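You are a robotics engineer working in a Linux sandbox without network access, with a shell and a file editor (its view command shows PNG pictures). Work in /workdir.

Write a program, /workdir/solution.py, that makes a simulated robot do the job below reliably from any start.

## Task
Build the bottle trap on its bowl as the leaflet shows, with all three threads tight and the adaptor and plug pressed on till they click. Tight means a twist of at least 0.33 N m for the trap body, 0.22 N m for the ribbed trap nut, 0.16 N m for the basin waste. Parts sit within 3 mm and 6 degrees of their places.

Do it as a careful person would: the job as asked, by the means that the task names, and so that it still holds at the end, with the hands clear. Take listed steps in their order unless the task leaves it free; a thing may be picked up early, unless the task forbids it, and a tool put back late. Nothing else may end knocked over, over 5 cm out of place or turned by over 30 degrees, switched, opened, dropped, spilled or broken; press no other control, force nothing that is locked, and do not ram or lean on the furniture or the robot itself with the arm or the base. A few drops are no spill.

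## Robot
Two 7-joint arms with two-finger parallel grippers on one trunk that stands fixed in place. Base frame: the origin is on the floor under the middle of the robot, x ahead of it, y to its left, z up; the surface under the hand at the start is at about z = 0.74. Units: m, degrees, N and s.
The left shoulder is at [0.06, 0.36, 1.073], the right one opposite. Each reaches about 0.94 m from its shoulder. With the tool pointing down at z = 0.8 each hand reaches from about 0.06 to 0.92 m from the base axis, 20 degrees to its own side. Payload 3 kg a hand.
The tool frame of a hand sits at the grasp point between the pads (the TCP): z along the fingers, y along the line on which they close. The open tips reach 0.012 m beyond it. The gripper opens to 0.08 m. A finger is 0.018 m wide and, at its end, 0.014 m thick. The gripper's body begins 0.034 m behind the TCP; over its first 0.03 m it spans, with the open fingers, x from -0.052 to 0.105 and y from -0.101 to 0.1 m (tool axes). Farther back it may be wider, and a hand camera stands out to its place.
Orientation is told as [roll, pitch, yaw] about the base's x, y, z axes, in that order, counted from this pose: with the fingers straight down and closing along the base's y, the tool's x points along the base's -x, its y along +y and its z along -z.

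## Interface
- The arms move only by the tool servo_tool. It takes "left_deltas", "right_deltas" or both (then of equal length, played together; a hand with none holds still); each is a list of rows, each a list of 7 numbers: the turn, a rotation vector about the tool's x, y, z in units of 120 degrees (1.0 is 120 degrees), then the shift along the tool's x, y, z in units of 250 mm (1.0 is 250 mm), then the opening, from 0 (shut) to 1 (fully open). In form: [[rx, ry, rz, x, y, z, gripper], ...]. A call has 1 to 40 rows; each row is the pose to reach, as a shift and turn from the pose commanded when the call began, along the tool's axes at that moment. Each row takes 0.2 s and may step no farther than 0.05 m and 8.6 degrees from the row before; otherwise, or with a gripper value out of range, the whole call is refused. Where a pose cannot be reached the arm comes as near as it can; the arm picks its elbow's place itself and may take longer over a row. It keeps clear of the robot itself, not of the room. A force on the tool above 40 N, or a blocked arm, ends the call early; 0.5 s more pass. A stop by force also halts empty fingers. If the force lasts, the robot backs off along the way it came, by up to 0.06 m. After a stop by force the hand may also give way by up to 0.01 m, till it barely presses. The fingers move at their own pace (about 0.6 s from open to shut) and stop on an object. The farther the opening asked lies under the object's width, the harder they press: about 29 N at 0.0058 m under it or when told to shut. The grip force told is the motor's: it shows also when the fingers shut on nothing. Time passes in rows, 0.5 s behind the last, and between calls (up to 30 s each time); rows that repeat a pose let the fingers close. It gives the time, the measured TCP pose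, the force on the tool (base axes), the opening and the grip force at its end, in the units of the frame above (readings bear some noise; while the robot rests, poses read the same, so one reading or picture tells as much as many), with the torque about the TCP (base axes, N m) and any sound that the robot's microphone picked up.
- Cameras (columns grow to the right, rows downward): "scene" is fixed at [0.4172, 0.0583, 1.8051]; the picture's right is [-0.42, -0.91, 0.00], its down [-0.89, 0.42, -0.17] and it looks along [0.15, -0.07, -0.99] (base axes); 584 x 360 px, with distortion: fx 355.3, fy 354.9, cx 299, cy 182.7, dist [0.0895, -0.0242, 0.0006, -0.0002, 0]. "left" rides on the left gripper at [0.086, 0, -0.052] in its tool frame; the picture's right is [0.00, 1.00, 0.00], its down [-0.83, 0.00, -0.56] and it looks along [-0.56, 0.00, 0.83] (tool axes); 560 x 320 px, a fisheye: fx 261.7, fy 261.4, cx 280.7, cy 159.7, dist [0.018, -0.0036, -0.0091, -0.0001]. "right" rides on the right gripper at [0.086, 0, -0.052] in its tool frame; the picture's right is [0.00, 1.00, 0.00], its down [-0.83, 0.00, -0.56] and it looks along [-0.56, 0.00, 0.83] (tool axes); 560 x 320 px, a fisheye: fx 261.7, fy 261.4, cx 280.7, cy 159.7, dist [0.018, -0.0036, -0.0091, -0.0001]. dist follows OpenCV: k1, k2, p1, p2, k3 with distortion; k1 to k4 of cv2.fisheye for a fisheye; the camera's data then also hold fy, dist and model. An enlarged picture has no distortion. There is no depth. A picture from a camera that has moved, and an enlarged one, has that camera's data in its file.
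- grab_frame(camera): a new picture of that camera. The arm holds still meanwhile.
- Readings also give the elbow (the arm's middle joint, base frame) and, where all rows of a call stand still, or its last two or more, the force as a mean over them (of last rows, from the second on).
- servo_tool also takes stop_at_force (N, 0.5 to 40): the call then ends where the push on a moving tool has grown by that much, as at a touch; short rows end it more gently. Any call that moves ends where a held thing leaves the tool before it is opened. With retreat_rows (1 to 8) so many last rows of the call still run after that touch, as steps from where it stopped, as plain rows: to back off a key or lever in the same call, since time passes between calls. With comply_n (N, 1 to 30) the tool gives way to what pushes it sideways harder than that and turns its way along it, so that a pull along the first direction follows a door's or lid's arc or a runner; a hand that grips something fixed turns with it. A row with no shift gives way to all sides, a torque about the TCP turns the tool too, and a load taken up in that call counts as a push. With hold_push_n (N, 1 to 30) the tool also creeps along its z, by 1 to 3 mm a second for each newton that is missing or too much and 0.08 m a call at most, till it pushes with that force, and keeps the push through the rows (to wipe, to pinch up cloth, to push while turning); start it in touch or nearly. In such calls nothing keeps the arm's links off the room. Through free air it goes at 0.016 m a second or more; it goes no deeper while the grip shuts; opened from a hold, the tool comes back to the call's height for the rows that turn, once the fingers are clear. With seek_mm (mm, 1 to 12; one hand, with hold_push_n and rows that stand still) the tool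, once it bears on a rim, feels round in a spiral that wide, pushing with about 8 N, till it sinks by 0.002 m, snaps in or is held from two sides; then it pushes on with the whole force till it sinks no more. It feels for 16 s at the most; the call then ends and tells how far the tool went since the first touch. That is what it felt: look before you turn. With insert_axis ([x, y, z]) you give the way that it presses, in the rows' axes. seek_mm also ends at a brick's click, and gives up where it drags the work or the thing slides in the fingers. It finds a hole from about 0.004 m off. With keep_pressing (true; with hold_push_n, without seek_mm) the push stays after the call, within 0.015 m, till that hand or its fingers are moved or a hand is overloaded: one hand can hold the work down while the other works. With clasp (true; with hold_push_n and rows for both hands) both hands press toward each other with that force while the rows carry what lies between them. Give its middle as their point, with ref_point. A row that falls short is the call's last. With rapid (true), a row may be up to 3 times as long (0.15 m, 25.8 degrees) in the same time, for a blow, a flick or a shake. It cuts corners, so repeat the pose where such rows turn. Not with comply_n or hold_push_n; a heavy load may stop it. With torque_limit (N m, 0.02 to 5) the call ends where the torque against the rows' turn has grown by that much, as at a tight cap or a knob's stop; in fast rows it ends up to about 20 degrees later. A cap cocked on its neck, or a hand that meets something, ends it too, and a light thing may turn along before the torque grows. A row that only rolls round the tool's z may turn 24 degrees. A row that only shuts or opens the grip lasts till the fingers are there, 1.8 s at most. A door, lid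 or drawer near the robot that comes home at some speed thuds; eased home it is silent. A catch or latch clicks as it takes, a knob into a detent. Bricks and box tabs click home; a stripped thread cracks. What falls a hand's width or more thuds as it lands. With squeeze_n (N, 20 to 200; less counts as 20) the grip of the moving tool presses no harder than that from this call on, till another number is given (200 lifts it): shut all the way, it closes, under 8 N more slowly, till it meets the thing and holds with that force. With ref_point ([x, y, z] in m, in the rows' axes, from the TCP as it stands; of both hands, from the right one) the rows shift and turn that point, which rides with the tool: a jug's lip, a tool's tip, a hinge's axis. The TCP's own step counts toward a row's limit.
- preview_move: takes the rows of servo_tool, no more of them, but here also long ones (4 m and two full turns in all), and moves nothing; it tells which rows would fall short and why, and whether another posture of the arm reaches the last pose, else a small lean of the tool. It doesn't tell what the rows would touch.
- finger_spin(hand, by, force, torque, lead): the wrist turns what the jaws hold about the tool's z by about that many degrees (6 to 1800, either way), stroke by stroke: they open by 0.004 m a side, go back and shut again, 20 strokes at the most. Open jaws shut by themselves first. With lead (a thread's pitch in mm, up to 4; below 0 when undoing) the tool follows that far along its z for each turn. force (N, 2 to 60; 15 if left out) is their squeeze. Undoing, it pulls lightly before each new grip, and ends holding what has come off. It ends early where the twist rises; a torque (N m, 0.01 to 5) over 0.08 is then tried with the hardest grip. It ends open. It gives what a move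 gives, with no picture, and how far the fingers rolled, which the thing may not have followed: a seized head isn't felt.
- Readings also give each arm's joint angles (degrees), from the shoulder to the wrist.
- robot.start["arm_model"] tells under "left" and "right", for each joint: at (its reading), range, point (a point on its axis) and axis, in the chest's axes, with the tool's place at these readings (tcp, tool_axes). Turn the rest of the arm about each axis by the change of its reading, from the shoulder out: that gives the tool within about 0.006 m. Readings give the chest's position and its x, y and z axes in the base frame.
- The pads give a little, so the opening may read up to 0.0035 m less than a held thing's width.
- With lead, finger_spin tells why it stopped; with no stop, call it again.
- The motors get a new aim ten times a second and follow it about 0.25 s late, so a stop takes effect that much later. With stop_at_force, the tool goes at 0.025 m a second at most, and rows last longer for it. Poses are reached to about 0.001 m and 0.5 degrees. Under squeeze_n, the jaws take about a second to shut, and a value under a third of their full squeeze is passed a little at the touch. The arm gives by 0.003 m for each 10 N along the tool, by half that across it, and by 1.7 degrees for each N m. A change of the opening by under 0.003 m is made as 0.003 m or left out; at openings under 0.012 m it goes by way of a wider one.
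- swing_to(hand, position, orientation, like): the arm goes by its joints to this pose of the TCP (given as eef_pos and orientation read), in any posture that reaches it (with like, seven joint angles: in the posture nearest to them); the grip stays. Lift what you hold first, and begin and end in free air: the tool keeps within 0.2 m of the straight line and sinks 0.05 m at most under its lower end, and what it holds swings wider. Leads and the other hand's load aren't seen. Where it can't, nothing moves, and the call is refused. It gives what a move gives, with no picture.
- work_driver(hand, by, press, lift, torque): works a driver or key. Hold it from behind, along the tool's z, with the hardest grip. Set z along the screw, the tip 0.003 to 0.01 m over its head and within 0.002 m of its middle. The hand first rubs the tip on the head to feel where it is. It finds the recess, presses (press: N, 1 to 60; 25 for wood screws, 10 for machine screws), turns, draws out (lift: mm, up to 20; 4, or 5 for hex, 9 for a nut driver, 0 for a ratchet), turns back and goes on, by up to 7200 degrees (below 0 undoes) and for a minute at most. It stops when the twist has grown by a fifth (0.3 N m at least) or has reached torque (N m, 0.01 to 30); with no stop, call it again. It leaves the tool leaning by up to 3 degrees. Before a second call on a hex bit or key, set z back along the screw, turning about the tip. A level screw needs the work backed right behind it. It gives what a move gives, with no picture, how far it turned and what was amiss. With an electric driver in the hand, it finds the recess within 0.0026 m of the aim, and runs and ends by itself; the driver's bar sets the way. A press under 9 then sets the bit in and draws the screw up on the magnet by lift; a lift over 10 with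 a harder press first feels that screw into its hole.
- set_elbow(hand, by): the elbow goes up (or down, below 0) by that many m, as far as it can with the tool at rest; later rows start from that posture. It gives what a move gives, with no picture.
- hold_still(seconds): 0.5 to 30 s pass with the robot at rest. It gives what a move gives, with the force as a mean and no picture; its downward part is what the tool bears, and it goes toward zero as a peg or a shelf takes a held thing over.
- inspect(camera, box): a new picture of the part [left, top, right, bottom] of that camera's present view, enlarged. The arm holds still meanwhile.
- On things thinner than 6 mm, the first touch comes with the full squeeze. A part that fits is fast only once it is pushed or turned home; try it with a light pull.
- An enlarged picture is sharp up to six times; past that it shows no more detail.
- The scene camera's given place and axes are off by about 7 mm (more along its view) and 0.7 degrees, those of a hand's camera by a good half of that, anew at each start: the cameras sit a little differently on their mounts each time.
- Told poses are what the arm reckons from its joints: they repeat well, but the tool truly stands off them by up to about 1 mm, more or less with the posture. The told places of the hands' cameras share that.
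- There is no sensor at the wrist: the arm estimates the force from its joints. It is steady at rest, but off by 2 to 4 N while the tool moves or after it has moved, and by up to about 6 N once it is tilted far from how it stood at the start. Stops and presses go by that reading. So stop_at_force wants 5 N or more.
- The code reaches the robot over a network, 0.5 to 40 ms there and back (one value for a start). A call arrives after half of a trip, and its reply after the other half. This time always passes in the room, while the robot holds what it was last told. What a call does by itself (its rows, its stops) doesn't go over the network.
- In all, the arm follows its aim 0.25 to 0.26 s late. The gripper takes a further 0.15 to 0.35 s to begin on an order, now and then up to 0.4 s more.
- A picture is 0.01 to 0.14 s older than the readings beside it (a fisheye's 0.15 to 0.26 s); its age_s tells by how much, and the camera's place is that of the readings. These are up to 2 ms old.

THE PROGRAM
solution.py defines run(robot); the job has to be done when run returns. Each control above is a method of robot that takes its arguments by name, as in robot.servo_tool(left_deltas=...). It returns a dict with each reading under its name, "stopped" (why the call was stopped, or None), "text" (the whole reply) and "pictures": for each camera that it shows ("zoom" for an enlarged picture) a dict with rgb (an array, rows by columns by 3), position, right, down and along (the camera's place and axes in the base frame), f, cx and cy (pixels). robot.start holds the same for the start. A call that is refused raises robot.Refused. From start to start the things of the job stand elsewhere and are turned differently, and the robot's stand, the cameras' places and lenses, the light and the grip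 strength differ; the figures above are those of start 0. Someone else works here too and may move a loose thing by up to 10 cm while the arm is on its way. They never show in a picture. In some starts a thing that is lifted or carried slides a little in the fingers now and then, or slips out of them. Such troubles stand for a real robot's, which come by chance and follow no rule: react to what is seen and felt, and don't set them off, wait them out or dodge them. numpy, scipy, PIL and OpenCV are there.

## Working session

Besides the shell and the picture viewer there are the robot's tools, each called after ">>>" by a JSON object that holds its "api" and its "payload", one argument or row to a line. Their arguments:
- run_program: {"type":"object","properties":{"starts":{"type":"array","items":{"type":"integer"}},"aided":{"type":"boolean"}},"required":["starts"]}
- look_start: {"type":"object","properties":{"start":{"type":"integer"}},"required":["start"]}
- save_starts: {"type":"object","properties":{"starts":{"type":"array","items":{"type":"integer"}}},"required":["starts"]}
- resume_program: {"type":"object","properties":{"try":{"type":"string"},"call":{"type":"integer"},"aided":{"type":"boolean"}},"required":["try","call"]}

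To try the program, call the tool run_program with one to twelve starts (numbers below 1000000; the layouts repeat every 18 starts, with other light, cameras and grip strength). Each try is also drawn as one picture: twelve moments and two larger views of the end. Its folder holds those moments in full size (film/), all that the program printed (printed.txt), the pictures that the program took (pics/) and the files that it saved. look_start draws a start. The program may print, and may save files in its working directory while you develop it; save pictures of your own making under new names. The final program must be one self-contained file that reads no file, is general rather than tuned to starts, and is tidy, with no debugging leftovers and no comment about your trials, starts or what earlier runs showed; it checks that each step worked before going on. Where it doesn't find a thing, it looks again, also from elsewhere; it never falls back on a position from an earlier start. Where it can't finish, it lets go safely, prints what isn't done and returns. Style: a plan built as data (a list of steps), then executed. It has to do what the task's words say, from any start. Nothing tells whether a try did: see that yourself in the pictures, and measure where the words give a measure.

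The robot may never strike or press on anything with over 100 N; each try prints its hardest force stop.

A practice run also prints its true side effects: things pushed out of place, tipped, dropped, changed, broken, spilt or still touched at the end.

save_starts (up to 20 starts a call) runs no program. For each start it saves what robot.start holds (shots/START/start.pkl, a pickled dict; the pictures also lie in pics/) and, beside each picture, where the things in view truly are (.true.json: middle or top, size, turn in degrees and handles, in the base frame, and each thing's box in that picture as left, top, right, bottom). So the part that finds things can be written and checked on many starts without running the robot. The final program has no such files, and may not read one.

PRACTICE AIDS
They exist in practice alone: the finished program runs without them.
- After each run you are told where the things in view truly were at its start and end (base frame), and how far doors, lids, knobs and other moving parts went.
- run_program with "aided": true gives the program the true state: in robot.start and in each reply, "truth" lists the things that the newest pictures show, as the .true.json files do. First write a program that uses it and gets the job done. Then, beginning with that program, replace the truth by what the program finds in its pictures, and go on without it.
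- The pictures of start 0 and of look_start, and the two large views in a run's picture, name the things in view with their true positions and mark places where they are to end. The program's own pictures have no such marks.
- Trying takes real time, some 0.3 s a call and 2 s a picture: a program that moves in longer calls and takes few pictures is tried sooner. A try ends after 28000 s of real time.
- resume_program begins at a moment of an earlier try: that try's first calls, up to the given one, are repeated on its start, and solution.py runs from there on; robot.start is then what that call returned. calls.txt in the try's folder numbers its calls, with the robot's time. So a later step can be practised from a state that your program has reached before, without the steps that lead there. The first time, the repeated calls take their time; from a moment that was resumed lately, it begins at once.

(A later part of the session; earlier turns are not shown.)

```bash
cd /workdir && cat build.sh && wc -l src/* && cat dev/cfg.json && cat src/e_bench.py
```

```text
#!/bin/bash
# build.sh [dev]: concatenates src/*.py (+ dev/tail.py) into solution.py
cd /workdir; python3 - "$@" <<'P'
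import glob,sys
fs=sorted(glob.glob('src/[a-z]_*.py'))+(['dev/'+a+'.py' for a in sys.argv[1:]])
open('solution.py','w').write('\n\n\n'.join(open(f).read().strip('\n') for f in fs)+'\n')
P
python3 -m py_compile solution.py && wc -l solution.py; python3 -m pyflakes solution.py 2>/dev/null | head
  232 src/a_geometry.py
   58 src/b_parts.py
  260 src/c_vision.py
  222 src/d_arms.py
  169 src/e_bench.py
  648 src/f_job.py
  224 src/g_plan.py
 1813 total
{"mishaps":99,"keep":1,"resume":{},"drops":["seal","dip","body","pipe","cone","slip","nut","adaptor","waste","plug"]}
# ---------------------------------------------------------------- the bench

class Relief:
    """The heights of all that stands on the table. What is clear of it can go straight up and down."""
    CELL, CORNER, SIZE = 2 * MM, (0.1, -0.9), (600, 900)

    def __init__(self, points, floor):
        self.heights, self.grown = np.full(self.SIZE, floor, np.float32), {}
        np.maximum.at(self.heights, self.cells(points), np.float32(points[:, 2]))

    def cells(self, points):
        return tuple(np.clip((points[..., k] - self.CORNER[k]) / self.CELL, 0, self.SIZE[k] - 1).astype(int) for k in (0, 1))

    def height(self, points, margin):
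        """The greatest height within that margin of each point."""
        size = 2 * round(margin / self.CELL) + 1
        if size not in self.grown:
            self.grown[size] = cv2.dilate(self.heights, cv2.getStructuringElement(cv2.MORPH_ELLIPSE, (size, size)))
        return self.grown[size][self.cells(points)]

    def clearance(self, poses, points, margin):
        """For each pose, how far these points of the tool could still sink."""
        clouds = (apply(pose, points) for pose in poses)
        return np.array([(cloud[:, 2] - self.height(cloud, margin)).min() for cloud in clouds])


class Bench:
    """Where all things stand. poses has the parts that are found and in no hand, and hints the places where
    the others were last known. stack names the parts that are mounted, clicked those that have snapped home,
    and toppled those that have lain on their side."""

    def __init__(self):
        self.board = self.leaflet = None
        self.poses, self.hints, self.stack, self.clicked, self.toppled = {}, {}, {"bowl"}, set(), set()

    def note(self, name, pose, straight=4):
        """Take down a loose part's pose. One within so many degrees of straight is set level on what is under it."""
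        shape = PARTS[name].shape
        slant = min(tilt(pose), 180 - tilt(pose))
        if slant > 45:
            self.toppled.add(name)
        if slant < straight:
            x, y, z = apply(pose, shape.middle)
            ground = self.ground(np.array([x, y, z])) + shape.height / 2
            middle = shift(x, y, ground if z - ground < 6 * MM else z) @ (DOWN if tilt(pose) > 90 else np.eye(4))
            pose = aligned(pose, middle @ shift(*-shape.middle))
        self.poses[name] = pose

    def off_board(self, point):
        """How far a point lies beside the board."""
        local, slab = apply(inverse(self.board), point), BOARD.solids[0]
        return length((local - np.clip(local, slab.low, slab.high))[:2])

    def ground(self, point):
        """The height of the peg, the board or the table under a point."""
        if any(length((point - (self.board @ peg.place)[:3, 3])[:2]) < 0.012 for peg in PEGS):
            return self.board[2, 3] + 9 * MM
        return TABLE if self.off_board(point) else self.board[2, 3]

    def mount(self, name, height):
        """Take down a part as mounted: upright and, if it is about there, with its foot at that height (mm)."""
        self.poses[name] = upright(self.poses[name], PARTS[name].shape.middle)
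        if abs(height - self.height(name)) < 4:
            self.poses[name] = raised(self.poses[name], (height - self.height(name)) * MM)
        self.stack.add(name)

    def lose(self, name, pose):
        self.poses.pop(name, None)
        self.stack.discard(name)
        self.hints[name] = moved_to(self.board, [*pose[:2, 3], self.board[2, 3]])

    def loose(self):
        return [name for name in self.poses if name not in self.stack]

    def middle(self, name):
        return apply(self.poses[name], PARTS[name].shape.middle)

    def skin(self, name):
        return apply(self.poses[name], PARTS[name].shape.skin)

    def top(self, names):
        return max([self.skin(name)[:, 2].max() for name in names], default=TABLE + 0.04)

    def height(self, name):
        """How high a part's foot is above the bowl's, in mm."""
        return (self.poses[name] - self.board)[2, 3] / MM

    def seat(self, onto, height):
        """The level pose over a mounted part, that many mm above the bowl's foot."""
        return moved_to(self.board, [*self.poses[onto][:2, 3], self.board[2, 3] + height * MM])

    def on_trap(self, pose, reach=0.02):
        return pose is not None and length((pose - self.board)[:2, 3]) < reach

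    def on_peg(self, name):
        return tilt(self.poses[name]) < 4 and self.ground(self.middle(name)) > self.board[2, 3]

    def covers(self, name, point):
        """The other parts that may hide some of what is at this point."""
        return [(PARTS[other].shape, pose) for other, pose in self.poses.items()
                if other != name and length((self.middle(other) - point)[:2]) < 0.12]

    def wood(self):
        return apply(self.board, lattice(span(-0.17, 0.1, 0.015), span(-0.41, 0.41, 0.015), [0]))

    def taken(self, point):
        """Whether the leaflet or a known part is at this point."""
        x, y, _ = apply(inverse(self.leaflet), point)
        return (x > 0 and abs(y) < 0.21) or any(length(self.middle(name) - point) < 0.025 for name in self.poses)

    def relief(self, without=(), floor=TABLE, more=()):
        points = [self.skin(name) for name in self.poses if name not in without] + [np.zeros((1, 3)), *more]
        if self.board is not None:
            points += [apply(self.board, thing.skin) for thing in (BOARD, SOCKET, *PEGS)] + [apply(self.leaflet, LEAFLET.skin)]
        return Relief(np.vstack(points), floor)

    def crowding(self, spots, relief):
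        """How closely things stand round each of these spots."""
        return sum(weight * (relief.height(spots, margin) > self.board[2, 3] + height) for margin, height, weight in (
            (0.036, MM, 1), (0.05, MM, 0.3), (0.064, 0.015, 0.2), (0.09, 0.03, 0.1), (0.12, 0.03, 0.1)))

    def free_spots(self, side, more=()):
        """Level poses on bare stretches of the board, well off the bowl: first those that are handy for both arms,
        and more so on that side."""
        spots = lattice(span(-0.135, 0.03, 0.015), span(-0.36, 0.36, 0.015), [0])
        spots = apply(self.board, spots[length(spots) > 0.16])
        costs = self.crowding(spots, self.relief(more=more)) + length(spots - [0.45, 0.1 * side, TABLE])
        while costs.min() < 1.5:
            spot = spots[costs.argmin()]
            costs[length(spots - spot) < 0.04] = np.inf
            yield shift(*spot)


@dataclass
class Grip:
    """A way to take a part: at a band (radius, height in mm), closing along the direction across, with the
    fingers leaning off the part's axis. A pinch takes a ring's wall, that many mm off its middle."""
    band: tuple
    across: np.ndarray
    lean: float = 0
    pinch: float = 0

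    @property
    def opening(self):
        return (14 if self.pinch else max(2 * self.band[0] + 16, 58)) * MM

    def on(self, pose):
        """The tool's pose for a part at this pose."""
        axis, frame = pose[:3, 2], pose.copy()
        ahead = unit(np.cross(self.across, axis))
        frame[:3, :2] = np.c_[ahead, np.cross(axis, ahead)]
        frame = frame @ shift(0, self.pinch * MM, self.band[1] * MM)
        if self.pinch:
            frame = aligned(frame, shift(*frame[:3, 3]))
        return frame @ turn("y", self.lean) @ DOWN @ shift(0, 0, -4 * MM)

    def held(self):
        """The pose of a part that is held so, in the tool's frame."""
        return inverse(replace(self, across=np.eye(3)[1]).on(np.eye(4)))

    def suits(self, pose):
        """Whether it comes from above, closes across a lying part, and pinches a slanted ring at its high side."""
        slope, slant = self.across @ pose[:3, 2], length(pose[:2, 2])
        if self.pinch:
            return pose[2, 2] > 0.5 and np.sign(self.pinch) * slope < 1e-6 - 0.95 * slant
        return (slant < 0.6 or abs(slope) < 0.14) and tilt(self.on(pose)) > 110

    def awkwardness(self, pose):
        return (((self.lean + 90) % 180 - 90) ** 2 + (180 - tilt(self.on(pose))) ** 2) / 500
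```

```bash
cd /workdir && cat src/f_job.py
```

```text
# ---------------------------------------------------------------- getting about and finding things

HOVER, NUDGE = 0.07, 0.04
SURE = 0.5
ROOMY, TIGHT = 6 * MM, 2 * MM


def headings(step=15):
    return [turn("z", bearing)[:3, 1] for bearing in range(0, 360, step)]


def all_round(band, lean=0):
    return [Grip(band, across, lean) for across in headings()]


class Scout:
    """Moves the arms over the bench and keeps the bench up to date with what their cameras see."""

    def __init__(self, robot):
        self.arms, self.bench = [Arm(robot, "left"), Arm(robot, "right")], Bench()
        self.chance, self.setbacks = np.random.default_rng(0), 0

    def other(self, arm):
        return self.arms[arm is self.arms[0]]

    def free_arms(self):
        return [arm for arm in self.arms if not arm.engaged]

    def nearest(self, point):
        return min(self.free_arms(), key=lambda arm: length(arm.linkage.points[1] - point))

    def holder(self, arm):
        """The points of the other hand, if that is holding the work."""
        other = self.other(arm)
        return [apply(other.pose, gripper(other.width))] if other.engaged else []

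    def cruise(self, arm, goal):
        """Go up, over all that is in the way, and down to the goal, turning as the joints allow."""
        (joints,), (strain,) = arm.linkage.solve([goal])
        if np.isinf(strain):
            raise Mishap(f"the {arm.side} arm can't reach there")
        count = 2 + int(max(apart(arm.aim, goal)[0] / 0.03, np.abs(joints - arm.joints).max() / 0.1))
        poses = arm.linkage.forward(np.linspace(arm.joints, joints, count))[0]
        poses[:, :3, 3] = np.linspace(arm.aim[:3, 3], goal[:3, 3], count)
        poses[0], poses[-1] = arm.aim, goal
        points = [gripper(arm.width)]
        if arm.load:
            points.append(apply(arm.load.pose, PARTS[arm.load.name].shape.skin))
        relief = self.bench.relief(floor=self.bench.top(self.bench.loose()), more=self.holder(arm))
        lacking = 0.015 - relief.clearance(poses, np.vstack(points), 0.02)
        rows_apart = np.abs(np.arange(count) - np.arange(count)[:, None])
        lifts = np.maximum(lacking - 0.02 * np.maximum(rows_apart - 1, 0), 0).max(1)
        rows = [arm.aim]
        for pose in [*map(raised, poses, lifts), goal]:
            rows += arm.rows_to(pose, 0.04, rows[-1])
        if not arm.glide(rows[1:]):
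            arm.glide(arm.rows_to(raised(arm.aim, 0.06), 0.02))
            arm.swing(raised(goal, lifts.max() + 0.06), joints)
            arm.move(goal)

    def park(self, arm):
        if not arm.engaged and not near(arm.pose, arm.home, 0.02, 10):
            self.cruise(arm, arm.home)

    def travel(self, arm, goal):
        self.park(self.other(arm))
        self.cruise(arm, goal)

    def rate(self, arm, poses, opening, meant=(), leeway=0.0, approach=UP * HOVER, margin=ROOMY):
        """The cost of each pose: infinite where the hand meets something or the arm can't go.

        The hand keeps the margin, a third of it from the parts that are meant, and may sink into things by leeway."""
        poses, points, others = np.array(poses), gripper(opening), self.bench.relief(meant, more=self.holder(arm))
        room = np.minimum(self.bench.relief().clearance(poses, points, margin / 3), others.clearance(poses, points, margin))
        free, costs = room + leeway > 1.5 * MM, np.full(len(poses), np.inf)
        if free.any():
            poses = poses[free]
            strains = arm.linkage.solve(np.r_[poses, shift(*approach) @ poses])[1].reshape(2, -1)
            costs[free] = (strains.mean(0) + 2 * (others.clearance(poses, points, 16 * MM) + leeway < 0)
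                           + [apart(arm.pose, pose)[1] / 200 for pose in poses]
                           + min(self.setbacks, 3) * self.chance.random(len(poses)))
        return costs

    def face(self, arm, point, distance, yaws=range(-180, 180, 30), leans=(0, 15, 30, 45), slant=34):
        """Bring the arm's camera to that distance from the point; tells whether it could."""
        for lean in leans:
            poses = [arm.viewpoint(point, distance, yaw, lean, slant) for yaw in yaws]
            costs = self.rate(arm, poses, arm.width, leeway=-0.01, approach=UP * 0.01)
            if np.isfinite(costs.min()):
                self.travel(arm, poses[costs.argmin()])
                return True
        return False

    def covers(self, name, point):
        """All that may hide the named part at this point: other parts, fingers and what they hold."""
        covers = self.bench.covers(name, point)
        for arm in self.arms:
            if length(arm.pose[:3, 3] - point) < 0.2:
                covers.append((fingers(round(arm.width / MM)), arm.pose))
                if arm.load and arm.load.name != name:
                    covers.append((PARTS[arm.load.name].shape, arm.pose @ arm.load.pose))
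        return covers

    def recognise(self, name, guesses, picture, offsets, stiffness):
        """The share and pose of a part's best match in a close picture. A ring must be of its colour."""
        part = PARTS[name]
        picture = picture.only(part, self.bench.wood()) if part.wall else picture
        return match(part.shape, guesses, picture, self.covers(name, guesses[0][:3, 3]), offsets, stiffness)

    def spot(self, arm, name, known, reach):
        """Look at a part from close by; gives its pose, or None if it isn't within reach of the known one."""
        shape = PARTS[name].shape
        picture = arm.look(apply(known, shape.middle), shape.radius + reach + 8 * MM)
        guesses = depths(shape, known, picture, reach)
        if PARTS[name].wall:
            guesses += [about(known[:3, 3], twist([0, 0, 0, *0.2 * axis])) @ known for axis in headings(45)]
        share, pose = self.recognise(name, guesses, picture, level(reach, 1.5 * MM), firmness(4, 6))
        return pose if share > SURE else None

    def look_again(self, arm, name):
        """Bring a loose part's pose up to date; tells whether it is about where it was."""
        bench, known = self.bench, self.bench.poses[name]
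        pose = self.spot(arm, name, known, 0.012)
        if pose is None:
            bench.lose(name, known)
            return False
        bench.note(name, pose)
        return near(known, bench.poses[name], 0.012, 12)

    def confirm(self, name):
        middle = self.bench.middle(name)
        if self.face(self.nearest(middle), middle, 0.14 + PARTS[name].shape.radius):
            self.look_again(self.nearest(middle), name)

    def find_bench(self):
        """Find the board and the leaflet from high above."""
        pictures = []
        for ahead, aside in ((0.45, 0.28), (0.55, 0.2), (0.38, 0.36)):
            for arm in self.arms:
                self.cruise(arm, shift(ahead, aside * arm.sign, 1.15) @ turn("y", 10) @ DOWN)
                pictures.append(arm.look_wide())
            share, board = find_board(pictures)
            if share > 0.35:
                self.bench.board, self.bench.leaflet = board, find_leaflet(pictures, board)[1]
                self.bench.poses["bowl"] = board
                return
        raise Mishap("the board is not in sight")

    def calibrate(self, arm):
        """Find how the arm's camera sits, and the bowl, from views of the bowl from several sides."""
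        bench, shape, mark = self.bench, PARTS["bowl"].shape, UP * 0.045
        views = ((0.3, 0, (0, 15, 30), 18), (0.19, -80, (0, 15, 30), 34), (0.19, -40, (30, 45), 34),
                 (0.17, 0, (0, 15, 30), 40), (0.19, 40, (20, 35), 28), (0.19, 80, (0, 15, 30), 34))
        pictures = [arm.look(apply(bench.board, mark), 0.055) for distance, yaw, leans, slant in views
                    if self.face(arm, apply(bench.board, mark), distance, [yaw], leans, slant)]
        for reach in (0.018, 0.006):
            matches = [(picture, *match(shape, depths(shape, bench.board, picture, reach), picture, [],
                                        level(reach, 1.5 * MM), firmness(5, 1))) for picture in pictures]
            sightings = [(picture, apply(pose, mark)) for picture, share, pose in matches if share > SURE]
            if len(sightings) < 3:
                self.find_bench()
                raise Mishap("the bowl is not in sight")
            point = calibrate(arm.camera, sightings, apply(bench.board, mark)[2])
            bench.board = bench.poses["bowl"] = moved_to(bench.board, [*point[:2], bench.board[2, 3]])

    def scan(self, names, aims, distance, yaws, places):
        """Take pictures of the aims and hunt for these parts in them; gives those that are still missing."""
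        bench, pictures = self.bench, []
        for aim in aims:
            arm = self.nearest(aim)
            pictures += [arm.look(aim, 0.48 * distance) for yaw in yaws if self.face(arm, aim, distance, [yaw], slant=26)]
        for upset in (False, True):
            for name in [name for name in names if name not in bench.poses]:
                part = PARTS[name]
                stances = [pose for pose in part.shape.resting([22, 70, 110, 158] * upset)
                           if (upset or (tilt(pose) < 1 if part.shape.round else 80 < tilt(pose) < 100))
                           and (part.foot or tilt(pose) < 91)]
                for share, pose in hunt(part, stances, pictures, places, bench.wood(), bench.taken)[:2]:
                    if share > 0.3 and name not in bench.poses:
                        bench.note(name, pose, 8)
                        if share < 0.55 or tilt(pose) > 8:
                            self.confirm(name)
        return [name for name in names if name not in bench.poses]

    def scan_bench(self, names, yaw):
        aims = apply(self.bench.board, lattice([-0.05], [0.52, 0.32, 0.11, -0.11, -0.32, -0.52], [0]))
        places = apply(self.bench.board, lattice(span(-0.27, 0.27, 0.09), span(-0.54, 0.54, 0.09), [0]))
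        return self.scan(names, aims, 0.45, [yaw], places)

    def search(self, name):
        """Look for a part where it was last known, then everywhere from several sides."""
        hint = self.bench.hints.get(name)
        if hint is not None and not self.scan([name], [hint[:3, 3]], 0.33, [-40, 40],
                                              apply(hint, lattice(*[span(-0.135, 0.135, 0.09)] * 2, [0]))):
            return
        if all(self.scan_bench([name], yaw) for yaw in self.chance.permutation([-45, 0, 45])):
            raise Mishap(f"the {PARTS[name].title} is not in sight")

    def survey(self):
        self.find_bench()
        for arm in self.arms[::-1]:
            self.calibrate(arm)
        missing = self.scan_bench([name for name in PARTS if name not in self.bench.poses], 0)
        if missing:
            self.scan_bench(missing, 45)


# ---------------------------------------------------------------- handling the parts

class Fitter(Scout):
    """Picks parts up, sets them down and fastens them."""

    def grips(self, name, flipping, step):
        """The ways to take a loose part, the handiest first, each with the pose that it goes by."""
        part, pose = PARTS[name], self.bench.poses[name]
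        poses = [pose] if part.foot else [pose, pose @ part.shape.flip]
        if part.wall and not (part.top and self.bench.on_peg(name)):
            kinds = [((0, 5), lean, side * part.wall) for lean in (0, 15, 30) for side in (1, -1)]
        elif flipping:
            kinds = [(part.foot, lean, 0) for lean in range(90, 271, 15) if part.foot]
        else:
            kinds = [(part.top, lean, 0) for lean in ((0, 15, 30) if part.wall else range(-90, 91, 15))]
        ways = [(Grip(band, across, lean, pinch), pose)
                for pose in poses for across in headings(step) for band, lean, pinch in kinds]
        return sorted([way for way in ways if Grip.suits(*way)], key=lambda way: Grip.awkwardness(*way))

    def keyed(self, name, seat):
        """Whether it matters which way a part points on this seat."""
        return not PARTS[name].shape.round and self.bench.on_trap(seat)

    def placings(self, arm, name, held, seat, opening):
        """The cost and the tool's pose of the best way to set a held part on its seat. One that is laid on its side
        is best taken up again if its top points at the robot."""
        leeway = 0.01 * bool(PARTS[name].wall)
        if opening < 0.02:
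            seat = moved_to(seat, [*seat[:2, 3], self.bench.relief().height(seat[:3, 3], 0.026) - 3 * MM])
        poses = [about(apply(seat, PARTS[name].shape.middle), turn("z", bearing)) @ seat @ inverse(held)
                 for bearing in range(0, 360, 360 if self.keyed(name, seat) else 15)]
        costs = self.rate(arm, poses, opening, self.bench.stack, leeway, UP * 0.09) + 10 * (poses @ held)[:, 0, 2]
        return costs.min(), poses[costs.argmin()]

    def choose(self, name, seat=None, flipping=False, margin=ROOMY):
        """The arm and grip that best take a part, and on to its seat if one is given; None if none do."""
        ways, onward = self.grips(name, flipping, 15 if margin == ROOMY else 5), {}
        for first in range(0, len(ways), 72):
            batch, choices = ways[first:first + 72], []
            for arm in self.free_arms():
                costs = self.rate(arm, [grip.on(pose) for grip, pose in batch], batch[0][0].opening, [name],
                                  0.01 * bool(batch[0][0].pinch), margin=margin)
                for cost, (grip, pose) in zip(costs, batch):
                    kind = arm.side, grip.lean, grip.pinch, self.keyed(name, seat) and tuple(grip.across)
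                    if np.isfinite(cost) and seat is not None and kind not in onward:
                        onward[kind] = self.placings(arm, name, inverse(grip.on(pose)) @ pose if kind[3] else grip.held(),
                                                     seat, grip.opening)[0]
                    choices.append((cost + onward.get(kind, 0) + grip.awkwardness(pose), arm, grip, pose))
            cost, arm, grip, pose = min(choices, key=lambda choice: choice[0])
            if np.isfinite(cost):
                self.bench.poses[name] = pose
                return arm, grip
        return None

    def lever(self, arm, name, grip):
        """Tip a ring that hugs its peg, so that the wall to be pinched stands clear."""
        pose, side = self.bench.poses[name], np.sign(grip.pinch)
        radius = PARTS[name].shape.solids[0].section[:, 0].mean()
        self.straddle(arm, name, pose, Grip((25, 5), grip.across))
        arm.set_jaws(2 * radius + MM)
        hinge = moved_to(arm.aim @ DOWN, pose[:3, 3] - side * radius * grip.across)
        tipping = hinge @ turn("x", 6 * side) @ inverse(hinge)
        slip = shift(*-3 * MM * side * grip.across)
        arm.follow([tipping @ arm.aim, slip @ tipping @ arm.aim])
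        arm.set_jaws(0.066)
        self.bench.poses[name] = slip @ hinge @ turn("x", 9 * side) @ inverse(hinge) @ pose
        arm.rise(0.025)
        arm.move(raised(grip.on(self.bench.poses[name]), HOVER))
< truncated lines 276-386 >
...rn arm
        raise Mishap(f"the {PARTS[name].title} is not where it seemed to be")

    def close_in(self, arm, name, pose, grip):
        """Take hold of a part from the side; gives the part's pose."""
        self.travel(arm, grip.on(pose) @ shift(0, 0, -HOVER))
        arm.set_jaws(grip.opening)
        seen = self.spot(arm, name, pose, 6 * MM)
        if seen is not None:
            pose = shift(*(grip.on(seen) - grip.on(pose))[:3, 3] * LEVEL) @ pose if name in self.bench.stack else seen
        arm.engaged = True
        arm.move(grip.on(pose) @ shift(0, 0, -0.045))
        arm.feel(grip.on(pose), 8)
        if not near(arm.pose, grip.on(pose), 4 * MM, 4):
            raise Mishap(f"the {arm.side} hand could not get round the {PARTS[name].title}")
        self.clasp(arm, name, grip)
        return pose

    def back_off(self, arm):
        """Let go and draw back along the fingers."""
        arm.set_jaws(max(arm.opening, arm.width + 0.02))
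        arm.move(arm.aim @ shift(0, 0, -HOVER), 0.015)
        arm.engaged = False

    def hand_over(self, giver):
        """Pass a part that is held by its foot to the other hand, which takes it by its top."""
        taker, load, meetings = self.other(giver), giver.load, []
        for ahead, swivel, roll, side in lattice([0.45, 0.55], [-20, 0, 20], range(0, 360, 45), [1, -1]):
            pose = shift(ahead, 0, 1.06) @ turn("z", swivel - 90 * giver.sign) @ turn("y", 90) @ turn("z", roll)
            tool = pose @ inverse(load.pose)
            meetings.append((pose, tool, Grip(PARTS[load.name].top, side * np.cross(tool[:3, 1], pose[:3, 2]))))
        aside = np.array([0, HOVER * giver.sign, 0])
        costs = (self.rate(giver, [tool for _, tool, _ in meetings], WIDEST, approach=aside)
                 + self.rate(taker, [grip.on(pose) for pose, _, grip in meetings], WIDEST, approach=-aside))
        pose, tool, grip = meetings[costs.argmin()]
        self.travel(giver, tool)
        self.look_in_hand(giver, giver.look(pose[:3, 3], 0.06))
        giver.engaged = True
        try:
            pose = self.close_in(taker, load.name, giver.pose @ load.pose, grip)
        finally:
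            giver.engaged = False
        self.back_off(giver)
        taker.load, taker.engaged = replace(load, pose=inverse(taker.pose) @ pose, width=taker.width), False
        return taker

    def can_place(self, arm, seat):
        return np.isfinite(self.placings(arm, arm.load.name, arm.load.pose, seat, arm.load.opening)[0])

    def fetch(self, name, seat):
        """Get a part into a hand that can bring it to its seat; gives that arm.

        One that is taken by its foot goes from hand to hand. One that can't go there at once is first put aside."""
        for _ in range(3):
            arm = self.pick(name, seat)
            if arm.load.pose[2, 2] > 0.6:
                arm = self.hand_over(arm)
            if self.can_place(arm, seat):
                return arm
            self.put_aside(arm)
        raise Mishap(f"there is no way to bring the {PARTS[name].title} to its place")

    def look_in_hand(self, arm, picture):
        """Find how the part sits in the fingers. It counts as unmoved unless the picture clearly says otherwise,
        which a view along its axis hardly can."""
        load, held, pivot = arm.load, arm.pose @ arm.load.pose, arm.pose @ shift(0, 0, 4 * MM)
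        guesses = [pivot @ turn("xy", (roll, pitch)) @ inverse(pivot) @ held for pitch in (0, -8, 8, -16, 16, -28, 28)
                   for roll in ((0, -8, 8, -16, 16, -24, 24) if load.pinched else (0,))]
        slides = lattice(span(-0.01, 0.01, MM), span(-2 * MM, 2 * MM, MM) if load.pinched else [0], span(-0.01, 0.01, MM))
        matches = [self.recognise(load.name, guesses, picture, slides @ arm.pose[:3, :3].T,
                                  firmness(3, 6) if load.pinched else firmness((3, 0.5, 3), (2, 6, 2), arm.pose))]
        if not load.pinched:
            share, pose = self.recognise(load.name, [held @ turn("z", yaw) for yaw in (0, -6, 6)], picture,
                                         np.zeros((1, 3)), firmness(0.4, (1, 1, 8), held))
            matches.append((share + 0.1 + 0.2 * (unit((held - picture.pose)[:3, 3]) @ held[:3, 2]) ** 8, pose))
        share, pose = best_of(matches, 1)[0]
        if share > SURE:
            load.pose = inverse(arm.pose) @ pose

    def take_aim(self, arm, seat, onto):
        """Look at the held part and at the one that it goes onto; gives the seat and whether it was seen.
        The flatter the view, the less it counts along its line of sight."""
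        bench, held = self.bench, arm.pose @ arm.load.pose
        top = apply(held, UP * PARTS[arm.load.name].shape.height)
        mouth = apply(bench.poses[onto], UP * PARTS[onto].shape.height) if onto else held[:3, 3]
        picture = arm.look((top + mouth) / 2 - 0.005 * UP, length(top - mouth) / 2 + 0.035)
        self.look_in_hand(arm, picture)
        if not onto or not picture.shows(mouth, 0.018):
            return seat, not onto
        share, pose = self.recognise(onto, [bench.poses[onto]], picture, level(4 * MM, MM), firmness((3, 3, 0.2), (0.5, 0.5, 2)))
        if share < 0.7 * SURE:
            return seat, False
        change, sight = (apply(pose, UP * PARTS[onto].shape.height) - mouth) * LEVEL, unit(mouth - picture.pose[:3, 3])
        doubt = max(0, 1 - (sight[2] / length(sight * LEVEL)) ** 2)
        bench.poses[onto] = shift(*change - doubt * unit(sight * LEVEL) * (change @ unit(sight * LEVEL))) @ bench.poses[onto]
        return moved_to(seat, [*bench.poses[onto][:2, 3], seat[2, 3]]), True

    def lower(self, arm, goal, enough):
        """Feel the tool down toward the goal till it is low enough. Where the part catches, try a little aside,
        mostly along the line of sight."""
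        sight = unit((arm.pose[:3, :3] @ LENS) * LEVEL)
        for along, across in ((0, 0), (0, 0), (2, 0), (-2, 0), (1, 1.7), (-1, 1.7), (-1, -1.7), (1, -1.7), (4, 0), (-4, 0)):
            aside = shift(*(along * sight + across * np.cross(UP, sight)) * MM) @ goal
            if along:
                arm.move(raised(arm.aim, 4 * MM), 4 * MM)
                arm.move(moved_to(aside, [*aside[:2, 3], arm.aim[2, 3]]), 4 * MM)
            arm.feel(aside, 6)
            if arm.pose[2, 3] < enough:
                return
        arm.rise(0.03)
        raise Mishap(f"the {PARTS[arm.load.name].title} caught on its way down")

    def set_down(self, arm, seat, fall, onto=None):
        """Lower the held part to within fall of its seat, aiming at the part that it goes onto, and let go: it slides
        the rest of the way. A ring only goes till the fingers meet something."""
        bench, load = self.bench, arm.load
        mouth = bench.top(bench.stack) if onto else seat[2, 3]

        def carrying(foot):
            place = moved_to(seat, [*seat[:2, 3], foot])
            return (place if self.keyed(load.name, seat) else aligned(arm.pose @ load.pose, place)) @ inverse(load.pose)

        for _ in range(3):
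            cost, planned = self.placings(arm, load.name, load.pose, seat, load.opening)
            if np.isinf(cost):
                raise Mishap(f"the {PARTS[load.name].title} can't be set down as it is held")
            seat = raised(planned @ load.pose, seat[2, 3] - (planned @ load.pose)[2, 3])
            self.travel(arm, raised(seat, mouth + 0.04 - seat[2, 3]) @ inverse(load.pose))
            seat, aimed = self.take_aim(arm, seat, onto)
            if apart(carrying(mouth), planned)[1] < 8:
                break
        arm.move(carrying(mouth + 0.01), 0.015)
        if not aimed:
            seat, _ = self.take_aim(arm, seat, onto)
            arm.move(carrying(mouth + 0.008))
        if PARTS[load.name].wall:
            arm.feel(carrying(max(seat[2, 3], mouth - 0.012) - MM), 5)
        else:
            self.lower(arm, carrying(seat[2, 3] - 3 * MM), carrying(seat[2, 3] + fall)[2, 3])
        bench.poses[load.name] = aligned(arm.pose @ load.pose, seat)
        arm.set_jaws(load.opening)
        arm.rise(0.03 + (max(0, bench.top(bench.stack) - arm.aim[2, 3]) if onto else 0))

    def put_aside(self, arm, fall=0.012):
        """Set the held part down on a bare spot: upright if the hand allows, else the way that it lay."""
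        part, taken = PARTS[arm.load.name], arm.load.taken
        lying = shift(*-apply(taken, part.shape.middle)[:2], 3 * MM - apply(taken, part.shape.skin)[:, 2].min()) @ taken
        for spot in self.bench.free_spots(arm.sign, self.holder(arm)):
            for seat in (spot, spot @ lying):
                if self.can_place(arm, seat):
                    return self.set_down(arm, seat, fall)
        raise Mishap(f"there is no room to put the {part.title} down")

    def examine(self, arm, name, seat):
        """Bring the pose of a part on the trap up to date: it may be on this seat, below it or stuck above it."""
        bench, shape = self.bench, PARTS[name].shape
        rim = max(bench.top(bench.stack - {name}) - seat[2, 3], 0)
        guesses = [raised(seat, rise) @ turn("z", yaw) for rise in sorted(np.arange(0 if PARTS[name].wall else -0.012, rim + 0.009, 3 * MM), key=abs)
                   for yaw in range(0, 360, 360 if shape.round else 10)]
        guesses += [raised(seat, rim - 4 * MM) @ turn("z", yaw) @ shift(aside * MM, 0, 0) @ turn("y", slant) for yaw in range(0, 360, 30)
                    for slant, aside in ((8, 0), (16, 1), (26, 3), (36, 6), (46, 9)) if shape.round]
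        point = apply(seat, UP * max(shape.height - 0.02, rim / 2))
        for yaws in (range(-180, 180, 30), (50, 80), (-50, -80)):
            if self.face(arm, point, 0.17, yaws):
                share, pose = self.recognise(name, guesses, arm.look(point, 0.04 + shape.radius / 2),
                                             level(4.5 * MM, 1.5 * MM), firmness(4, 6))
                if share > SURE:
                    bench.poses[name] = upright(pose, shape.middle) if name in bench.stack else pose
                    return
        if name in bench.poses:
            bench.lose(name, seat)
        raise Mishap(f"the {PARTS[name].title} is not on the trap")

    def stand_over(self, name, pose, arms, grips, motion=np.eye(4)):
        """Bring the handiest arm over a part on the trap that is to make this motion; gives the arm and its grip."""
        costs = np.array([sum(self.rate(arm, [move @ grip.on(pose) for grip in grips], grips[0].opening, self.bench.stack | {name})
                              for move in (np.eye(4), motion)) / 2
                          + [grip.awkwardness(pose) + 10 * abs(grip.across @ pose[:3, 2]) for grip in grips] for arm in arms])
        if np.isinf(costs.min()):
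            raise Mishap(f"no hand can get over the {PARTS[name].title}")
        which, how = np.unravel_index(costs.argmin(), costs.shape)
        self.travel(arms[which], raised(grips[how].on(pose), HOVER))
        return arms[which], grips[how]

    def push(self, arm, name, axis, grip, opening, depth, force):
        """Set the fingertips on a part's top, that far apart about an upright axis, and press them down
        by depth or to that force; gives the reply."""
        touch = replace(grip, band=(0, 8)).on(moved_to(axis, [*axis[:2, 3], self.bench.top([name])]))
        arm.move(raised(touch, 0.02), 0.015)
        arm.set_jaws(opening)
        arm.move(raised(touch, 0.004))
        reply = arm.feel(raised(touch, -depth), force, 1.2 * MM)
        arm.move(raised(touch, 0.05), 0.015)
        return reply

    def settle(self, name, seat):
        """Take a ring that hangs askew on the trap, level it about its low side and ease it down; gives the arm."""
        bench, pose, part = self.bench, self.bench.poses[name], PARTS[name]
        radii, mouth = part.shape.solids[0].section[:, 0], bench.top(bench.stack)
        righted = upright(pose, -radii.min() * unit(pose[2, :3] * LEVEL))
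        righted[2, 3] = min(mouth - MM, bench.top([name]) - part.shape.height)
        righting = righted @ inverse(pose)
        grips = [grip for lean in (0, 15, -15, 30, -30) for grip in all_round((radii.max() / MM, 3.5), lean)]
        arm, grip = self.stand_over(name, pose, self.arms, grips, righting)
        try:
            self.straddle(arm, name, pose, grip)
        finally:
            bench.lose(name, pose)
        arm.set_jaws(2 * radii.mean() + MM)
        arm.follow(arm.rows_to(righting @ arm.aim, 2.5 * MM))
        arm.feel(raised(arm.aim, max(seat[2, 3] - righted[2, 3], -0.012)), 5)
        arm.set_jaws(grip.opening)
        arm.rise(0.05)
        return arm

    def steady(self, name, band):
        """Hold a mounted part from the side, camera down, with the arm that the work from above needs less.
        That arm comes by its joints, since in another posture its wrist would reach the board."""
        pose = self.bench.poses[name]
        grips, above = all_round(band, -95), [raised(grip.on(pose), 0.07) for grip in all_round(band)]
        starts = [grip.on(pose) @ shift(0, 0, -HOVER) for grip in grips]
        costs = np.array([self.rate(arm, [grip.on(pose) for grip in grips], WIDEST, self.bench.stack, approach=0 * UP)
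                          + self.rate(arm, starts, WIDEST, approach=0.15 * UP)
                          + [4 * (1 + arm.sign * grip.on(pose)[1, 2]) for grip in grips]
                          + self.rate(self.other(arm), above, WIDEST).min() for arm in self.arms])
        if np.isinf(costs.min()):
            raise Mishap(f"no hand can hold the {PARTS[name].title}")
        which, how = np.unravel_index(costs.argmin(), costs.shape)
        for arm in self.arms:
            self.park(arm)
        arm, start = self.arms[which], raised(starts[how], 0.15)
        arm.swing(start, arm.linkage.solve([start])[0][0])
        self.close_in(arm, name, pose, grips[how])

    def tighten(self, arm, name, grip, torque):
        """With the open fingers round a threaded part, turn it till it bears that torque; gives what it bore, or 0.
        The reading's zero drifts as the arm moves, so it is taken again with the fingers open."""
        for _ in range(4):
            zero = arm.twist
            self.clasp(arm, name, grip)
            firm, reading = arm.wring(zero - torque - 0.05), arm.twist
            arm.set_jaws(grip.opening)
            if not firm:
                break
            if arm.twist - reading > torque:
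                return arm.twist - reading
        return 0

    def free_hands(self, fall=0.012):
        """Let go of the trap and put down whatever is still held."""
        for arm in self.arms:
            if arm.engaged:
                self.back_off(arm)
        for arm in self.arms:
            if arm.load:
                self.put_aside(arm, fall)

    def finish(self):
        with suppress(Mishap):
            self.free_hands(fall=HOVER)
        for arm in self.arms:
            with suppress(Mishap):
                self.park(arm)
```

```bash
cd /workdir && sed -n 272,392p src/f_job.py
```

```text
        arm.set_jaws(0.066)
        self.bench.poses[name] = slip @ hinge @ turn("x", 9 * side) @ inverse(hinge) @ pose
        arm.rise(0.025)
        arm.move(raised(grip.on(self.bench.poses[name]), HOVER))

    def straddle(self, arm, name, pose, grip):
        """From above, lower the open fingers round a part at this pose, or till they stand on what it lies on."""
        goal = grip.on(pose)
        arm.set_jaws(grip.opening)
        arm.move(raised(goal, 0.045))
        for _ in range(2):
            reply = arm.feel(goal, 5 if grip.pinch else 7)
            if arm.pose[2, 3] - goal[2, 3] < (9 if PARTS[name].wall else 2.5) * MM:
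                if PARTS[name].wall and reply["stopped"]:
                    arm.follow([raised(arm.aim, -MM)])
                return
        arm.rise(0.05)
        raise Mishap(f"the fingers met something on their way to the {PARTS[name].title}")

    def clasp(self, arm, name, grip):
        """Shut the fingers on a part and check their width and their hold."""
        arm.set_jaws(0, 20 if PARTS[name].wall else 200)
        low, high = (1.5, 8) if grip.pinch else (2 * grip.band[0] - 5, 2 * grip.band[0] + 3)
        if not low * MM < arm.width < high * MM or arm.squeeze < 6:
            arm.set_jaws(grip.opening)
            raise Mishap(f"the fingers missed the {PARTS[name].title}")

    def can_take(self, name):
        return bool(self.choose(name) or self.choose(name, flipping=True))

    def foresight(self):
        """A copy with a bench of its own, to try things out on."""
        twin = copy(self)
        twin.bench = deepcopy(self.bench)
        return twin

    def ways_out(self, name):
        """The directions in which a part may be pushed, with what speaks against each. None leads off the board."""
        bench, foresight = self.bench, self.foresight()
        skin, middle, others = bench.skin(name), bench.middle(name), bench.relief([name])
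        for way in headings(30) @ bench.board[:3, :3].T:
            swept, goal = np.vstack([skin + gone * way for gone in span(0.01, NUDGE, 0.01)]), middle + NUDGE * way
            if bench.off_board(goal) < bench.off_board(middle) + MM:
                hindrance = (200 * np.mean(others.height(swept, 0) > swept[:, 2] + 2 * MM) + 10 * bench.crowding(goal, others)
                             + 30 * length(goal - [0.45, 0, TABLE]))
                for pushes in (1, 2):
                    foresight.bench.poses[name] = shift(*pushes * NUDGE * way) @ bench.poses[name]
                    hindrance -= 10 * foresight.can_take(name)
                yield way, hindrance

    def nudge(self, name):
        """Push a part toward open ground with the shut fingers, as low on it as they can get."""
        bench, skin, middle = self.bench, self.bench.skin(name), self.bench.middle(name)
        arm, points, relief, others, pushes = self.nearest(middle), gripper(0), bench.relief(), bench.relief([name]), []
        for way, hindrance in self.ways_out(name):
            for yaw, lean, gap in lattice(range(0, 360, 90), [0, -30, 30, -55, 55], [0.008, 0.016, 0.024]):
                behind = middle - (((middle - skin) @ way).max() + gap) * way
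                start = Grip((0, 0), apply(turn("z", yaw), way), lean).on(shift(*behind))
                path = [shift(*gone * way) @ start for gone in span(0, gap + NUDGE - 0.01, 0.012)]
                sink = min(*relief.clearance([start], points, 2 * MM), *others.clearance(path, points, 4 * MM)) - 2 * MM
                if middle[2] - sink < skin[:, 2].max():
                    pushes.append((hindrance - 200 * sink + abs(lean) / 30 + self.setbacks * self.chance.random(),
                                   raised(start, -sink), raised(path[-1], -sink)))
        bench.lose(name, bench.poses[name])
        for _, start, end in sorted(pushes, key=lambda push: push[0]):
            if arm.linkage.solve([raised(start, HOVER), start, end])[1].max() < 6:
                self.travel(arm, raised(start, HOVER))
                arm.set_jaws(0)
                if not arm.feel(start, 7)["stopped"]:
                    arm.feel(end, 8)
                return arm.rise(HOVER)
        raise Mishap(f"there is no way to take the {PARTS[name].title}")

    def make_way(self, name):
        """Free a part that no hand can take: move its nearest neighbour if those are the trouble, else the part."""
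        bench, foresight = self.bench, self.foresight()
        gaps = {other: length(bench.middle(other) - bench.middle(name)) for other in bench.loose() if other != name}
        neighbours = [other for other in sorted(gaps, key=gaps.get) if gaps[other] < 0.14]
        for other in neighbours:
            del foresight.bench.poses[other]
        movable = next(filter(self.choose, neighbours), None) if foresight.can_take(name) else None
        if movable:
            self.put_aside(self.pick(movable))
        else:
            self.nudge(name)

    def pick(self, name, seat=None):
        """Take a part: if it can be done, so that it can go straight to its seat. Gives the arm."""
        bench = self.bench
        for _ in range(5):
            if name not in bench.poses:
                self.search(name)
            choice = next(filter(None, (self.choose(name, goal, flipping, margin) for margin in (ROOMY, TIGHT)
                                        for goal, flipping in ((seat, False), (None, False), (None, True)))), None)
            if choice is None:
                self.make_way(name)
                continue
            arm, grip = choice
            self.travel(arm, raised(grip.on(bench.poses[name]), HOVER))
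            arm.set_jaws(0.066 if grip.pinch else grip.opening)
            if not self.look_again(arm, name):
                continue
            if name == "seal" and bench.on_peg(name):
                self.lever(arm, name, grip)
                if not self.look_again(arm, name) or bench.on_peg(name):
                    continue
            pose = bench.poses[name]
            try:
                self.straddle(arm, name, pose, grip)
                self.clasp(arm, name, grip)
            finally:
                bench.lose(name, pose)
            arm.load = Load(name, inverse(arm.pose) @ pose, arm.width, pose)
            arm.rise(0.03)
            return arm
        raise Mishap(f"the {PARTS[name].title} is not where it seemed to be")

    def close_in(self, arm, name, pose, grip):
        """Take hold of a part from the side; gives the part's pose."""
        self.travel(arm, grip.on(pose) @ shift(0, 0, -HOVER))
        arm.set_jaws(grip.opening)
```

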